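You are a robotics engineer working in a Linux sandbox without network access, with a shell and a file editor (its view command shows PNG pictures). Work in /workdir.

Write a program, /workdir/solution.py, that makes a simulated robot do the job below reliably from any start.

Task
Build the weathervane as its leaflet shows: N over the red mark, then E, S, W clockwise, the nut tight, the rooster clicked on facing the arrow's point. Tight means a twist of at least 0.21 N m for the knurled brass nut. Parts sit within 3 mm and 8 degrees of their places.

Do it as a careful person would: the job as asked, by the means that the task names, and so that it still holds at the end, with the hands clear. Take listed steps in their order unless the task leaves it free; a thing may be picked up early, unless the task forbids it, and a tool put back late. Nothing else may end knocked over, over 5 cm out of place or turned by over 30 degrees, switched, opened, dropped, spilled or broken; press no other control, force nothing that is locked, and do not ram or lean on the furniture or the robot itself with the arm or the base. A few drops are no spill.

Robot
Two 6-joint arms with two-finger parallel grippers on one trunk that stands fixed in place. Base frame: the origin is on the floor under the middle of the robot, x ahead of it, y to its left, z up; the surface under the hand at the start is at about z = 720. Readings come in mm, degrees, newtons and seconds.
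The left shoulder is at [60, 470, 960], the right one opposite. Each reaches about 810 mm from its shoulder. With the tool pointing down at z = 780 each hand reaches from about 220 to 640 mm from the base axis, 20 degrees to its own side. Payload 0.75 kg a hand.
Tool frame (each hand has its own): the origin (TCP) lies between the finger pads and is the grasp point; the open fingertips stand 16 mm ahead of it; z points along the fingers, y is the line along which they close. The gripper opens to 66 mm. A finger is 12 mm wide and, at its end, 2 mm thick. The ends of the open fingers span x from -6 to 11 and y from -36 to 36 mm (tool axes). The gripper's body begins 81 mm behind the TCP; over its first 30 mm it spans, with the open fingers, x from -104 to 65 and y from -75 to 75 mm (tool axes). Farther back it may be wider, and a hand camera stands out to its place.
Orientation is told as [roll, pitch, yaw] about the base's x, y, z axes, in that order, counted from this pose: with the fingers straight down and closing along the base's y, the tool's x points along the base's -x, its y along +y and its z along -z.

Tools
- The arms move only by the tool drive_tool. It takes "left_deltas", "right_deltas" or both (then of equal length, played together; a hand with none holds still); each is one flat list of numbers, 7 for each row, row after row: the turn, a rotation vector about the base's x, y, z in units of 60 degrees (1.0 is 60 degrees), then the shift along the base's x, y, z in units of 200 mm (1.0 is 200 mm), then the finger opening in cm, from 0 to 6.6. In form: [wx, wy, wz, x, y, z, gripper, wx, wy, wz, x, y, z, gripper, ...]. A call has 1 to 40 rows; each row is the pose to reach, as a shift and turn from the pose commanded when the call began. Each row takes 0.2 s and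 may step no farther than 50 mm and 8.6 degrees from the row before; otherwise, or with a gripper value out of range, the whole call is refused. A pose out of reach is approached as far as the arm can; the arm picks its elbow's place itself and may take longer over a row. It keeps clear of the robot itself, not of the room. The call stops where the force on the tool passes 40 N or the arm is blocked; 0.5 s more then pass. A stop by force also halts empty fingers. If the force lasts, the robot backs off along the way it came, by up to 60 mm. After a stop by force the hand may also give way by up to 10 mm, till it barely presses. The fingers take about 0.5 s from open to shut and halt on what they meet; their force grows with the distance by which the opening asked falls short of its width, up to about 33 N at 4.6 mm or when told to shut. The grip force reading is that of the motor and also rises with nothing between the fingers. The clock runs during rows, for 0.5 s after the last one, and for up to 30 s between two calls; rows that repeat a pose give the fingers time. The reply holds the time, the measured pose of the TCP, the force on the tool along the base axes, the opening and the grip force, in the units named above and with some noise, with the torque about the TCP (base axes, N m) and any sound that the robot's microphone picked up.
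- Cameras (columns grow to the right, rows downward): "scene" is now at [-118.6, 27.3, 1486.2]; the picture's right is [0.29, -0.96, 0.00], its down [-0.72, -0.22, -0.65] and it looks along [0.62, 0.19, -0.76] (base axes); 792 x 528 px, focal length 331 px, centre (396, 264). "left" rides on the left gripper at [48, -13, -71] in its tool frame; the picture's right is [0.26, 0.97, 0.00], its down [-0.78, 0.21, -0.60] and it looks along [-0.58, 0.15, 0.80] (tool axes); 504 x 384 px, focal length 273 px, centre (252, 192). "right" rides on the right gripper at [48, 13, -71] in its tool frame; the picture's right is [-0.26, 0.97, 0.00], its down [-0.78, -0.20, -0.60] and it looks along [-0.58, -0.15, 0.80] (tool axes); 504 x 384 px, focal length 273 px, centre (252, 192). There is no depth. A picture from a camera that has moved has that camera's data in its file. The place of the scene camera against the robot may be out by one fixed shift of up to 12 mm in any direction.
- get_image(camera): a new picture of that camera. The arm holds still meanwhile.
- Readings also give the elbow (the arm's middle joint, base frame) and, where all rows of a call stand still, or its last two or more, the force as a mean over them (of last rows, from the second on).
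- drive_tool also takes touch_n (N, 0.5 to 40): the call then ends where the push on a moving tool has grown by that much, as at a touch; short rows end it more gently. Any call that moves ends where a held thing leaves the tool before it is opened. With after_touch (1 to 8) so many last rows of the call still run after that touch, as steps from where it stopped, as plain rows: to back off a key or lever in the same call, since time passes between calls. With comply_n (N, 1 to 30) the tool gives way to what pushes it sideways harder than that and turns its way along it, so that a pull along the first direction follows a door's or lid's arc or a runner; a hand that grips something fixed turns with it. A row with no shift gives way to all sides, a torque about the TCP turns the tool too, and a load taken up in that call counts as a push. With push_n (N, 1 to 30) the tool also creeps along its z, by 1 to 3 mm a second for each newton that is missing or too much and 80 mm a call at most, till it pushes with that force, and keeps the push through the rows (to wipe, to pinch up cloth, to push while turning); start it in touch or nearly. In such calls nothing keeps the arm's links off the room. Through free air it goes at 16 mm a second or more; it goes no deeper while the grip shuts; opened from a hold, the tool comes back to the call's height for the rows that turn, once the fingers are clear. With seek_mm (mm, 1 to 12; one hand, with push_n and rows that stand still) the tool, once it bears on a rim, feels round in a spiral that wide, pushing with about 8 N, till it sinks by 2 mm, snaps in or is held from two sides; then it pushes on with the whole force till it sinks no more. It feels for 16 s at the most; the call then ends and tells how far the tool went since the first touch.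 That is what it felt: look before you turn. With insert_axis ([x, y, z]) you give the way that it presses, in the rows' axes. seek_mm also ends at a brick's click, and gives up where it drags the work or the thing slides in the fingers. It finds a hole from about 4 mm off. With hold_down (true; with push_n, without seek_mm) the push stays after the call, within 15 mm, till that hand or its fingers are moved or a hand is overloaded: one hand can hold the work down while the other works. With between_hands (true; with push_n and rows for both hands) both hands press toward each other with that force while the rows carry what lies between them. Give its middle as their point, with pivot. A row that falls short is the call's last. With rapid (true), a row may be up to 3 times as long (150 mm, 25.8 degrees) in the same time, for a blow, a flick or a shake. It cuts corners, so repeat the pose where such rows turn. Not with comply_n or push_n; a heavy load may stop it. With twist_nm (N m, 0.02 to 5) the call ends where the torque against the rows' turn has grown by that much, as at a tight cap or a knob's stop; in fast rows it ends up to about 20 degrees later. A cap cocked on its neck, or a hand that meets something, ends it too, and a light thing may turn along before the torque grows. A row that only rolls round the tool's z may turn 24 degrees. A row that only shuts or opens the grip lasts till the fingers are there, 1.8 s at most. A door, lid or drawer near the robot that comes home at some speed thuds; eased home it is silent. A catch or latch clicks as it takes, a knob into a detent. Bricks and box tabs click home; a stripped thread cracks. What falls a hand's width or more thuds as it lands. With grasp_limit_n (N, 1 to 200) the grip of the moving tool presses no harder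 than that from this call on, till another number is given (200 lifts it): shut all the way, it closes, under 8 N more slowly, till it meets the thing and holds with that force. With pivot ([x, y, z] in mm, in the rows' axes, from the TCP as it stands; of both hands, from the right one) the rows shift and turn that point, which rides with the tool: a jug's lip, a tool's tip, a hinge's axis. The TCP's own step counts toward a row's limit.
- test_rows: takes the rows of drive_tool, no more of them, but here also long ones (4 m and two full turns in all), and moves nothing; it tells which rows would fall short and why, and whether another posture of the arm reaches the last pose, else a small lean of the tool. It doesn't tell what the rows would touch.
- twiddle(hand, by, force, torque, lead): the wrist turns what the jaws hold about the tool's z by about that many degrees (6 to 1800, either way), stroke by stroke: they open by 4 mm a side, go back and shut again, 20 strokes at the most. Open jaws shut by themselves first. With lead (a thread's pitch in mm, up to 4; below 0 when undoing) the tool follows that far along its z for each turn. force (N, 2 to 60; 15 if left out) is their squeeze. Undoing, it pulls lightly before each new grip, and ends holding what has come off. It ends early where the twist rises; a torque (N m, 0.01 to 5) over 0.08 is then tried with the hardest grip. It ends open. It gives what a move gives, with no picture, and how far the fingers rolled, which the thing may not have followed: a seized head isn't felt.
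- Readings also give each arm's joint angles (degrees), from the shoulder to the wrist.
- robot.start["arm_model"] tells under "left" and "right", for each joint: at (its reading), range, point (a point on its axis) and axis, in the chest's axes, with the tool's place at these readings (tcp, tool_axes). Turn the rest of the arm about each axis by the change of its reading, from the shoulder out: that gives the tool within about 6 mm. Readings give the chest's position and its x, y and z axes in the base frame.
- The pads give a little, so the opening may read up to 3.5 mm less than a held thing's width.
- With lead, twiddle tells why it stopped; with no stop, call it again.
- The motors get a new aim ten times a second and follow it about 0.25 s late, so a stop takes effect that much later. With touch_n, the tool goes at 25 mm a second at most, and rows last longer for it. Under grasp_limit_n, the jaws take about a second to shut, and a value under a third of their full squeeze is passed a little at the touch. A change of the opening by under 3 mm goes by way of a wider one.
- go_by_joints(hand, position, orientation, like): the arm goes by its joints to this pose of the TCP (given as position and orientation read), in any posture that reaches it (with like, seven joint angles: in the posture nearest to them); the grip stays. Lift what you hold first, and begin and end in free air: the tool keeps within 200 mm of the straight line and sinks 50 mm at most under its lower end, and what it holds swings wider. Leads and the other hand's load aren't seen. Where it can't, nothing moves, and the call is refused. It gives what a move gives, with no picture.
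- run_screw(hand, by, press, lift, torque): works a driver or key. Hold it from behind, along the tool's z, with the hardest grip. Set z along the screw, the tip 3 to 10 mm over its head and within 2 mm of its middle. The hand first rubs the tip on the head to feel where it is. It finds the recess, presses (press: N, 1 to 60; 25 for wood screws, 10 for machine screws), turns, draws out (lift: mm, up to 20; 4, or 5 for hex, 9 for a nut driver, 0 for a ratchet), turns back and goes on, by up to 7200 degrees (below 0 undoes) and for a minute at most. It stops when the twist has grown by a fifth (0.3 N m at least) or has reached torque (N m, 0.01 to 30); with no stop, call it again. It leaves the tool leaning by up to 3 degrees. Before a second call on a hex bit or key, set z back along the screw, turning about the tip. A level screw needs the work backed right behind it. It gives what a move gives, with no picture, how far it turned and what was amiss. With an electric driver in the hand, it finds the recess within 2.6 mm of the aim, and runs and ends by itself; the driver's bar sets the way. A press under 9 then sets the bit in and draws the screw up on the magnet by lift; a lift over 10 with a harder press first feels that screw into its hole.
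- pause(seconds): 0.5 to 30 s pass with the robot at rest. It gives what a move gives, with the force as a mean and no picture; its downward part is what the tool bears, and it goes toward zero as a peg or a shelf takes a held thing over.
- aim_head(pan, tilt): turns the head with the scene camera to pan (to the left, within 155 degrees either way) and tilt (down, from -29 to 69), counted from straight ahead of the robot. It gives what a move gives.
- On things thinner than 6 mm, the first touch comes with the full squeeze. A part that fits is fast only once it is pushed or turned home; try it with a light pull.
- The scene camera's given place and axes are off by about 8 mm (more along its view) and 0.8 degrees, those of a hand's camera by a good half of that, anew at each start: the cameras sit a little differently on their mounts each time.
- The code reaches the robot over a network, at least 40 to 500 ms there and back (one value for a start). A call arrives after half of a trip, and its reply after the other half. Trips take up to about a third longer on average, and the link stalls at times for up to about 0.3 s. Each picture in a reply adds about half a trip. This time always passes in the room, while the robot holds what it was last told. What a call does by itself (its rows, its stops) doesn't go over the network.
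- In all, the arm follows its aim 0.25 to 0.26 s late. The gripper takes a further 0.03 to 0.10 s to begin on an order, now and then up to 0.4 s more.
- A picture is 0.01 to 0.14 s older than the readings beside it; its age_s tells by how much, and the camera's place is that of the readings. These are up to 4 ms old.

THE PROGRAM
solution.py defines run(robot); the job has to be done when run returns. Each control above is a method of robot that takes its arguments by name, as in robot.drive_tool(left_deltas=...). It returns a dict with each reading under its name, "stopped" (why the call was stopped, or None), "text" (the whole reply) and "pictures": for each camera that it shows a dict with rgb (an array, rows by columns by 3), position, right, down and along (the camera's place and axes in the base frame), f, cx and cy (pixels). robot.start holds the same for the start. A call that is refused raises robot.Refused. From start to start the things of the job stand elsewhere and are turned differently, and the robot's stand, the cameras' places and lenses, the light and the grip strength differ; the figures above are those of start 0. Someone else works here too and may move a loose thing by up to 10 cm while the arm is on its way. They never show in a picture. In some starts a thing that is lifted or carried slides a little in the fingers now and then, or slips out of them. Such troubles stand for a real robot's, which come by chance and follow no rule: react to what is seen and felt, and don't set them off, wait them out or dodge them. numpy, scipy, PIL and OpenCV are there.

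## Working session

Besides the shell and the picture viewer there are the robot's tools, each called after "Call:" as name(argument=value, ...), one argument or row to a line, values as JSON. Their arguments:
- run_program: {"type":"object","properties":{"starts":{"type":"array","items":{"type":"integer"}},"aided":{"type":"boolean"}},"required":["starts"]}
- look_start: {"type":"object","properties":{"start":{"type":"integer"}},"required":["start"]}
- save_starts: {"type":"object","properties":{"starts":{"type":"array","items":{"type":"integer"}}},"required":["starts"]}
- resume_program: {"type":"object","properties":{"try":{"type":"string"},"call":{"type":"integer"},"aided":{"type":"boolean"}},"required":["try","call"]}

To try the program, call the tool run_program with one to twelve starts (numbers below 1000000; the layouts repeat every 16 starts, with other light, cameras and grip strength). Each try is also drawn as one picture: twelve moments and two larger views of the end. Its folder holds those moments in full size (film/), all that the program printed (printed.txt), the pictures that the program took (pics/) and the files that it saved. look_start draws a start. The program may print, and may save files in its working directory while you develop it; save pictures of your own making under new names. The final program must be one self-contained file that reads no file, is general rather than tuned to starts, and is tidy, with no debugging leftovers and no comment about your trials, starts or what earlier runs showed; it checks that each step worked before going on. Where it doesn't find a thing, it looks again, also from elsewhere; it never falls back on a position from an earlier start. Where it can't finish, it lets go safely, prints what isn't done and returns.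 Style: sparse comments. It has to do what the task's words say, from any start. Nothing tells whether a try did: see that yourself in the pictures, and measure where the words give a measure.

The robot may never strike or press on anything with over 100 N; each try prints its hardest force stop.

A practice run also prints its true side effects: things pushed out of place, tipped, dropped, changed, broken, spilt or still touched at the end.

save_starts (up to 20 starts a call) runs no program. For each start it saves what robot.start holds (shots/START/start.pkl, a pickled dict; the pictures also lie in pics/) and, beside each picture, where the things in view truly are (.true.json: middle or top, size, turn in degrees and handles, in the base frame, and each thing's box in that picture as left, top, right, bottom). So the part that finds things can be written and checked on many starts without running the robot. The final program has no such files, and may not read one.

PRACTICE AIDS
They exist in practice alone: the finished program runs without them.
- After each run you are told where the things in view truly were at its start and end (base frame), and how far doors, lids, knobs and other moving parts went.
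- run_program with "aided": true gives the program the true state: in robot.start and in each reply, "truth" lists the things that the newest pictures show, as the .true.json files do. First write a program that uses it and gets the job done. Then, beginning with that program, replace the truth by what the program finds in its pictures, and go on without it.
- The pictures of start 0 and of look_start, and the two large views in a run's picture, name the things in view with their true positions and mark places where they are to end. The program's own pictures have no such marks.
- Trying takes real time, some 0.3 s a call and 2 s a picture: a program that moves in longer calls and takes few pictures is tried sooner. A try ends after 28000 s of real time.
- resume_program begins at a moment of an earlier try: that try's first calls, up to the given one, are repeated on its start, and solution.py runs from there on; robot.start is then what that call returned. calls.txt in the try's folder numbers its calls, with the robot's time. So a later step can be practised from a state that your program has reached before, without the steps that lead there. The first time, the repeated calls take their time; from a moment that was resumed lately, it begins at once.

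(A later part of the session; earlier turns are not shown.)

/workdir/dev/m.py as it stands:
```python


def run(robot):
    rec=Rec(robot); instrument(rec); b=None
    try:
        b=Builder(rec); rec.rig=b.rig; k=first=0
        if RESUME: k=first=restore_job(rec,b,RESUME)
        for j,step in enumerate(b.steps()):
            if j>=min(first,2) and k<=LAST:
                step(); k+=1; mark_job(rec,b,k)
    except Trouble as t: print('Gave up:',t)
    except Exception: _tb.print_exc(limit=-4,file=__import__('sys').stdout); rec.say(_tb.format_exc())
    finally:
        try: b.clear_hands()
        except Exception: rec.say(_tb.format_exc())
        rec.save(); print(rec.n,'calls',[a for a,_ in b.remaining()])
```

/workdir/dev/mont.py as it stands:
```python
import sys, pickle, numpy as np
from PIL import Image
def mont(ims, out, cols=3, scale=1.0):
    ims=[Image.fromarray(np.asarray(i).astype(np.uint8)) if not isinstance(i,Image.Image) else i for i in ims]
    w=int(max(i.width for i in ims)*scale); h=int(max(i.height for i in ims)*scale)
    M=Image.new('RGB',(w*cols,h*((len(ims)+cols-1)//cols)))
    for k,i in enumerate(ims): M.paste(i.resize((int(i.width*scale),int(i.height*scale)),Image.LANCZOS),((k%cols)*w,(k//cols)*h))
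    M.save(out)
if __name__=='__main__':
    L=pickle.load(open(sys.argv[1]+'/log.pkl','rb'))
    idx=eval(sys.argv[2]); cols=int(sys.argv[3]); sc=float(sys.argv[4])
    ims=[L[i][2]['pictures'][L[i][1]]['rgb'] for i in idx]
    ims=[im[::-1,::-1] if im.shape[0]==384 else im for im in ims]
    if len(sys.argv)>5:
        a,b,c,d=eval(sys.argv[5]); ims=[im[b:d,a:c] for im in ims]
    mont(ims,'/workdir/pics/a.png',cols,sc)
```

```bash
cd /workdir; ls; ls -la dev; wc -l dev/p*.py dev/harness.py dev/m.py; cat dev/mk.sh
```

```text
dev
pics
runs
shots
solution.py
start0
total 488
drwxr-xr-x 2 agent agent  4096 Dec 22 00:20 .
drwxr-xr-x 8 agent agent  4096 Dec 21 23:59 ..
-rw-r--r-- 1 agent agent   483 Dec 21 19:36 a1.py
-rw-r--r-- 1 agent agent  1427 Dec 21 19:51 a2.py
-rw-r--r-- 1 agent agent  2829 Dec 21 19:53 a3.py
-rw-r--r-- 1 agent agent  1959 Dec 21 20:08 a4.py
-rw-r--r-- 1 agent agent   219 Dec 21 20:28 a5.py
-rw-r--r-- 1 agent agent  2692 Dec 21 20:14 a6.py
-rw-r--r-- 1 agent agent  4770 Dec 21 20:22 a7.py
-rw-r--r-- 1 agent agent  2226 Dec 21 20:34 a8.py
-rw-r--r-- 1 agent agent  3040 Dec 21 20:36 a9.py
-rw-r--r-- 1 agent agent 97526 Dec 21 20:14 arm.pkl
-rw-r--r-- 1 agent agent  3124 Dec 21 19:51 ba.py
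-rw-r--r-- 1 agent agent 41483 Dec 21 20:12 ba1.pkl
-rw-r--r-- 1 agent agent 11845 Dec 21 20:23 ba2.pkl
-rw-r--r-- 1 agent agent   859 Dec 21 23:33 d1.py
-rw-r--r-- 1 agent agent  1927 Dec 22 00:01 d2.py
-rw-r--r-- 1 agent agent  1459 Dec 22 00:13 d3.py
-rw-r--r-- 1 agent agent   772 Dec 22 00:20 d4.py
-rw-r--r-- 1 agent agent  2342 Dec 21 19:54 dims.py
-rw-r--r-- 1 agent agent  2690 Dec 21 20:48 dl.py
-rw-r--r-- 1 agent agent  2855 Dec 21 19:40 e1.py
-rw-r--r-- 1 agent agent  1544 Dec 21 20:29 e2.py
-rw-r--r-- 1 agent agent  3122 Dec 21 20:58 e3.py
-rw-r--r-- 1 agent agent  6498 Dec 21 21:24 e4.py
-rw-r--r-- 1 agent agent   510 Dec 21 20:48 fake.py
-rw-r--r-- 1 agent agent  8753 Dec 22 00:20 harness.py
-rw-r--r-- 1 agent agent   621 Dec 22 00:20 m.py
-rwxr-xr-x 1 agent agent   265 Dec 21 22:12 mk.sh
-rw-r--r-- 1 agent agent   904 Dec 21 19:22 mont.py
-rw-r--r-- 1 agent agent  5445 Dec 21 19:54 mounts.pkl
-rw-r--r-- 1 agent agent   401 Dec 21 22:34 off.py
-rw-r--r-- 1 agent agent 13501 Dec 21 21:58 old_p7.txt
-rw-r--r-- 1 agent agent  2632 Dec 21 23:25 old_p8.txt
-rw-r--r-- 1 agent agent  2575 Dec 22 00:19 p0_head.py
-rw-r--r-- 1 agent agent  6972 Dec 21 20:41 p1_geom.py
-rw-r--r-- 1 agent agent  5836 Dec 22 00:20 p2_models.py
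-rw-r--r-- 1 agent agent  8992 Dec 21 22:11 p3_vision.py
-rw-r--r-- 1 agent agent  6786 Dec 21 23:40 p4_belief.py
-rw-r--r-- 1 agent agent  9316 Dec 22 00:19 p5_arm.py
-rw-r--r-- 1 agent agent  9367 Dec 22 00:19 p6_rig.py
-rw-r--r-- 1 agent agent 18193 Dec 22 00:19 p7_plan.py
-rw-r--r-- 1 agent agent 24013 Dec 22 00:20 p8_find.py
-rw-r--r-- 1 agent agent 20244 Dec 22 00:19 p9_job.py
-rw-r--r-- 1 agent agent  1161 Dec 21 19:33 plot.py
-rw-r--r-- 1 agent agent  2896 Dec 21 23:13 rp.py
-rw-r--r-- 1 agent agent   693 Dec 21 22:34 show.py
-rw-r--r-- 1 agent agent  1382 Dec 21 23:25 sv.py
-rw-r--r-- 1 agent agent  1099 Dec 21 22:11 t1.py
-rw-r--r-- 1 agent agent   736 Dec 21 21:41 t2.py
-rw-r--r-- 1 agent agent  2462 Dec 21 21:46 t3.py
-rw-r--r-- 1 agent agent   617 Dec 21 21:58 t4.py
-rw-r--r-- 1 agent agent  1250 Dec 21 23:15 t5.py
-rw-r--r-- 1 agent agent   945 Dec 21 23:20 t6.py
-rw-r--r-- 1 agent agent  4921 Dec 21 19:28 xlib.py
   106 dev/p0_head.py
   139 dev/p1_geom.py
    92 dev/p2_models.py
   172 dev/p3_vision.py
   173 dev/p4_belief.py
   187 dev/p5_arm.py
   195 dev/p6_rig.py
   340 dev/p7_plan.py
   453 dev/p8_find.py
   433 dev/p9_job.py
    18 dev/plot.py
   102 dev/harness.py
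    16 dev/m.py
  2426 total
#!/bin/bash
# usage: mk.sh "TRUTH=1;RESUME='';LAST=99" [extra files]
cd /workdir/dev; C="$1"; shift; (cat p[0-9]_*.py harness.py m.py "$@"; echo "TRUTH=0;RESUME='';LAST=99"; echo "$C") > ../solution.py; python3 -m py_compile ../solution.py && rm -rf ../__pycache__
```

```bash
cd /workdir/dev; cat harness.py; echo ------; cat m.py; echo -----; cat sv.py; echo -----; cat d4.py
```

```text
# ---- development only
import pickle as _pickle, time as _time, traceback as _tb
np.set_printoptions(precision=1, suppress=True, linewidth=200)
NAMES={'weathervane base':'base','louvred cupola':'cupola','copper roof':'roof','large copper ball':'large ball','compass cross':'cross','small copper ball':'small ball','north letter':'N','east letter':'E','south letter':'S','west letter':'W','vane arrow':'arrow','knurled brass nut':'nut','painted rooster':'rooster','grey parts board':'board'}
def tpose(t):
    k=NAMES[t['name']]; z=t['foot_top_z'][0] if t['tilt']<2 else t['centre'][2]-t['size'][2]/2
    return shift(*t['centre'][:2],z)@rz(t['yaw'])@shift(6.5*(k=='rooster'),0,0)
class Rec:
    def __init__(s, robot):
        s.robot=robot; s.start=robot.start; s.Refused=robot.Refused; s.log=[('start',{},robot.start)]; s.truth={}; s.seen={}; s.n=0; s.np=0; s.t0=_time.time(); s.t=0; s.see(robot.start)
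    def see(s,r):
        s.t=r.get('t',s.t)
        for t in r.get('truth') or []:
            if t['name'] in NAMES:
                k=NAMES[t['name']]; o=s.truth.get(k); s.truth[k]=t
                if o and getattr(s,'rig',0) and not any(a.held and (s.rig.parts[k] is a.held or s.rig.parts[k].rides(a.held)) for a in s.rig.arms) and s.rig.parts[k].known:
                    d=np.linalg.norm(np.subtract(o['centre'],t['centre'])); e=np.linalg.norm(apply(s.rig.parts[k].pose(),SHAPES[k].middle)-t['centre'])
                    if d>6 and e>18: s.say('MOVED',tr(s,k),'from',o['centre'],loud=True)
    def __getattr__(s,name):
        f=getattr(s.robot,name)
        def g(**kw):
            r=f(**kw); s.n+=1; s.see(r); s.last=r
            c=dict(r)
            if r.get('pictures'):
                s.np+=1; c['pictures']={k:{**p,'rgb':cv2.imencode('.png',p['rgb'])[1]} for k,p in r['pictures'].items()}
            s.log.append((name,kw,c))
            if r.get('stopped') or 'heard' in r.get('text',''): s.say('!!',name,[l[:110] for l in r['text'].split('\n') if not l.startswith(('left','right','chest','head ','t:'))])
            return r
        return g
    def save(s): _pickle.dump(s.log,open('log.pkl','wb'))
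    def say(s,*a,loud=False):
        line='[%d %.0fs %.0fr] '%(s.n,s.t,_time.time()-s.t0)+' '.join(map(str,a))
        with open('trace.txt','a') as f: f.write(line+'\n')
        if loud: print(line,flush=True)
def tr(rec,k):
    t=rec.truth[k]; return '%s true %s yaw %s tilt %s z %s'%(k,t['centre'],t['yaw'],t['tilt'],t['foot_top_z'])
def ps(T): return '(%.1f %.1f %.1f y%.1f l%.1f)'%(*T[:3,3],heading(T),lean(T))
def sc(fits): return ' '.join('%s:%.2f'%(p.name[:5],f.score) for p,f in fits.items() if f)
def mark(rec,rig,label,extra=None):
    N=rig.belief.nodes; ix=lambda n:None if n is None else N.index(n)
    S=dict(n=rec.n,start=rec.start,P=rig.belief.covariance,nodes=[(ix(n.parent),n.local) for n in N],truth=rec.truth,extra=extra,
        parts={k:{a:v for a,v in vars(p).items() if a not in('belief','parent','local','slot','shape')} for k,p in rig.parts.items()},
        arms=[dict(offsets=a.joints.offsets,q=a.q,held=a.held and a.held.name,v={k:getattr(a,k) for k in('mount','gripped','asked','opening','way','bias','band','aim','wanted','reply')}) for a in rig.arms])
    _pickle.dump(S,open('ck_%s.pkl'%label,'wb')); rec.say('== mark',label) if not label.isdigit() else None
def restore(rec,path,rig=None):
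    S=_pickle.load(open(path,'rb')); rec.start=S['start']; rec.n=S['n']; rec.truth=S['truth']; rig=rig or Rig(rec); N=rig.belief.nodes
    rig.belief.covariance=S['P']
    for n,(p,l) in zip(N,S['nodes']): n.parent=None if p is None else N[p]; n.local=l
    for k,v in S['parts'].items(): vars(rig.parts[k]).update(v)
    for a,d in zip(rig.arms,S['arms']):
        a.joints.offsets=d['offsets']; a.joints.read(d['q']); a.held=d['held'] and rig.parts[d['held']]; vars(a).update(d['v'])
    rig.extra=S['extra']
    return rig
def d6(T): return untwist(T)*[1,1,1,57.3,57.3,57.3]
def mark_job(rec,b,k): mark(rec,b.rig,str(k),dict(k=k,tight=b.tight,head=b.finder.head,unsure=b.unsure)); rec.say('== step',k,'cpu %.0f'%_time.process_time())
def restore_job(rec,b,path):
    restore(rec,path,b.rig); b.tight=b.rig.extra['tight']; b.finder.head=b.rig.extra['head']; b.unsure=b.rig.extra['unsure']; return b.rig.extra['k']
def ds(p): return 'NONE' if not p else '%s%d w%.0f x%.0f(%.1f)'%(p.arm.side[0].upper(),round(180-lean(p.grip)),p.width,apply(p.grip,PAD)[0],p.cost)
def trel(rec,k,host='base'):
    if k not in rec.truth or host not in rec.truth: return '-'
    T=inv(tpose(rec.truth[host]))@tpose(rec.truth[k]); return 'T(%.0f %.0f %.0f y%.0f l%d)'%(*T[:3,3],heading(T),rec.truth[k]['tilt'])
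def instrument(rec):
    fits=[]
    def wrap_(cls,name,after,before=None):
        f=getattr(cls,name)
        def g(self,*a,**k):
            x=before and before(self,*a,**k); r=f(self,*a,**k); after(self,r,x,*a,**k); return r
        setattr(cls,name,g)
    def scores():
        t=' '.join(fits); fits.clear(); return t
    def on_fit(self,r,x,cam,view,part,*a,**k):
        fits.append('%s.%s:%s'%('LR'[cam is self.arms[1].camera],'rod' if k.get('shape') else part.name[:3],'-' if r is None else int(100*r.score))); del fits[:-14]
    wrap_(Rig,'fit',on_fit)
    rel=lambda p,h:ps(inv(h.pose())@p.pose())
    wrap_(Builder,'take',lambda s,r,x,part,plan:rec.say('took',part.name,ds(plan),'open',plan.arm.opening,scores(),'err',d6(inv(plan.grip)@inv(part.local))[:3]),lambda s,*a:fits.clear())
    wrap_(Builder,'lift',lambda s,r,x,part,plan:rec.say(' lifted',scores(),'in hand',d6(plan.grip@part.local),plan.arm.opening))
    wrap_(Builder,'compare',lambda s,r,x,arms,part,host:rec.say('  see',x,scores(),rel(part,host),trel(rec,part.name,host.name)),lambda s,arms,part,host:rel(part,host))
    wrap_(Builder,'thread',lambda s,r,x,arm,host,goal,h:rec.say(' thread',r,d6(inv(host.pose()@goal)@arm.held.pose()),arm.reply[arm.side+'_force'],trel(rec,arm.held.name,host.name)))
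    wrap_(Builder,'set_down',lambda s,r,x,plan:rec.say(' set down',scores(),ps(x.pose()),tr(rec,x.name)),lambda s,plan:plan.arm.held)
    wrap_(Builder,'shove',lambda s,r,x,part,goal:rec.say('shoved',scores(),ps(part.pose()),'goal',ps(goal),tr(rec,part.name),))
    wrap_(Builder,'mount',lambda s,r,x,name:rec.say('mounted',name,np.array(s.offset(name)),trel(rec,name)))
    wrap_(Builder,'stroke',lambda s,r,x,arm:rec.say(' stroke %.0f'%r,arm.q,arm.opening,arm.reply[arm.side+'_moment'],s.tight,trel(rec,'nut'),tr(rec,'base')))
    wrap_(Arm,'press',lambda s,r,x,*a,**k:rec.say('  pressed',a,k,'moved',(s.tool.pose()-x)[:3,3]),lambda s,*a,**k:s.tool.pose())
    def err(f,k):
        if k not in rec.truth: return '-'
        T=f.base.pose()@inv(tpose(rec.truth['base']))@tpose(rec.truth[k]); P=f.parts[k].pose(); c=f.base.pose()@inv(tpose(rec.truth['base']))@np.r_[rec.truth[k]['centre'],1]
        return 'err %s yaw %.0f lean %.0f/%d'%((apply(P,SHAPES[k].middle)-c[:3]).round(0),0 if SYMMETRY.get(k) is ROUND else wrap(heading(P)-heading(T),(SYMMETRY.get(k) or (0,360))[1]),lean(P),rec.truth[k]['tilt'])
    wrap_(Finder,'candidates',lambda s,r,x,part,sp,tum:rec.say('  cands',part.name,'tumbled'*tum,len(s.shots),[(int(100*v),*(inv(s.board.pose())@P)[:3,3].round().astype(int).tolist(),int(lean(P))) for v,P in r[:3]]))
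    wrap_(Finder,'accept',lambda s,r,x,part,pose:rec.say(' found',part.name,scores(),err(s,part.name)),lambda *a:fits.clear())
    wrap_(Finder,'find_letters',lambda s,r,x,names:rec.say(' letters',[(k,s.parts[k].known and err(s,k)) for k in names]))
    wrap_(Finder,'find_mark',lambda s,r,x:rec.say(' board',len(s.shots),err(s,'board'),ps(s.base.pose()),tr(rec,'base')))
    wrap_(Finder,'follow_base',lambda s,r,x:rec.say(' base',ps(x),ps(s.base.pose()),tr(rec,'base')),lambda s:s.base.pose())
    wrap_(Finder,'judge',lambda s,r,x,part,pose,shots=None:(shots or part.known) and fits.append('%s:%d/%d'%(part.name[:3],100*r[0],r[1])))
    wrap_(Finder,'read_letters',lambda s,r,x,names,shots:rec.say('  read',' '.join(t.split('/')[0] for t in scores().split())),lambda *a:fits.clear())
    wrap_(Finder,'find_missing',lambda *a:0,lambda s:rec.say(' stock',scores(),[p.name for p in s.parts.values() if not p.known]))
    wrap_(Builder,'review',lambda s,r,x:rec.say('review',[(k,np.array(s.offset(k)),trel(rec,k)) for k in ORDER if s.parts[k].known],[a for a,_ in s.remaining()]))
    wrap_(Builder,'clear_hands',lambda *a:0,lambda s:rec.say('TROUBLE',repr(__import__('sys').exc_info()[1]),scores(),[a.held and a.held.name for a in s.rig.arms]))
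    f0=Trouble.__init__
    Trouble.__init__=lambda s,m:(f0(s,m),rec.say('RAISE',m,' '.join(fits)))[0]
    wrap_(Arm,'follow',lambda s,r,x,path,free=True,hold=1,**k:hold==3 and rec.say('   wring %.1f %.1f'%(path[-1][5],s.q[5]),s.reply[s.side+'_moment']))
------


def run(robot):
    rec=Rec(robot); instrument(rec); b=None
    try:
        b=Builder(rec); rec.rig=b.rig; k=first=0
        if RESUME: k=first=restore_job(rec,b,RESUME)
        for j,step in enumerate(b.steps()):
            if j>=min(first,2) and k<=LAST:
                step(); k+=1; mark_job(rec,b,k)
    except Trouble as t: print('Gave up:',t)
    except Exception: _tb.print_exc(limit=-4,file=__import__('sys').stdout); rec.say(_tb.format_exc())
    finally:
        try: b.clear_hands()
        except Exception: rec.say(_tb.format_exc())
        rec.save(); print(rec.n,'calls',[a for a,_ in b.remaining()])
-----
"""survey logs offline: G,rig,finder,truth,scene_picture = load(start)"""
import glob,pickle,os,sys,cv2,numpy as np,time
sys.path.insert(0,'/workdir/dev')
from mont import mont
G={'__name__':'x'}
exec(compile(''.join(open(f).read() for f in sorted(glob.glob('/workdir/dev/p[0-9]_*.py'))+['/workdir/dev/harness.py','/workdir/dev/m.py']),'sol','exec'),G)
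def dec(r):
    r=dict(r)
    if r.get('pictures'): r['pictures']={k:{**p,'rgb':cv2.imdecode(p['rgb'],1) if p['rgb'].ndim<3 else p['rgb']} for k,p in r['pictures'].items()}
    return r
class Bot:
    Refused=Exception
    def get_image(s,camera): return s.next
def load(st,run=None):
    d=sorted(glob.glob('/workdir/runs/%s_start%d'%(run or '01[78]',st)))[-1]; L=pickle.load(open(d+'/log.pkl','rb')); n=pickle.load(open(d+'/ck_toured.pkl','rb'))['n']
    bot=Bot(); bot.start=L[0][2]; bot.truth={}; rig=G['Rig'](bot); f=G['Finder'](rig); scene=None
    for name,kw,r in L[:n+1]:
        for t in r.get('truth') or []:
            if t['name'] in G['NAMES']: bot.truth[G['NAMES'][t['name']]]=t
        if name=='get_image':
            bot.next=dec(r)
            if kw['camera']=='scene': scene=bot.next
            else: f.shots.append(G['Shot'](rig,rig.arms[kw['camera']=='right']))
        else:
            for a in rig.arms: a.note(r)
    bot.next=scene
    return rig,f,{k:G['true_pose'](bot,k) for k in bot.truth},scene
-----
from d2 import *
os.chdir('/tmp'); open('trace.txt','w')
for st in map(int,sys.argv[1:]):
    rig,f,T,sc=load(st); S=f.shots; f.shots=[]; rec=Rec(rig.robot); rec.truth=rig.robot.truth; rec.rig=rig
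    if st==int(sys.argv[1]): instrument(rec); R=rec
    R.truth=rec.truth
    first=[S[0]]+S[6:7]; rest=[s for s in S if s not in first]
    def visit(arm,*a):
        if first and first[0].arm is arm: f.shots.append(first.pop(0))
        else: R.say('visit',arm.side,a)
    f.visit=visit; f.tour=lambda:f.shots.extend(rest); rig.park=lambda a:0
    for a in rig.arms: a.anchor=lambda:0; a.swing=lambda x:0
    try: f.survey(); f.shots=S; f.tour=lambda:f.shots.extend(S); f.take_stock()
    except Trouble as e: print(e)
print(open('trace.txt').read().replace('[0 0s ','['))
```

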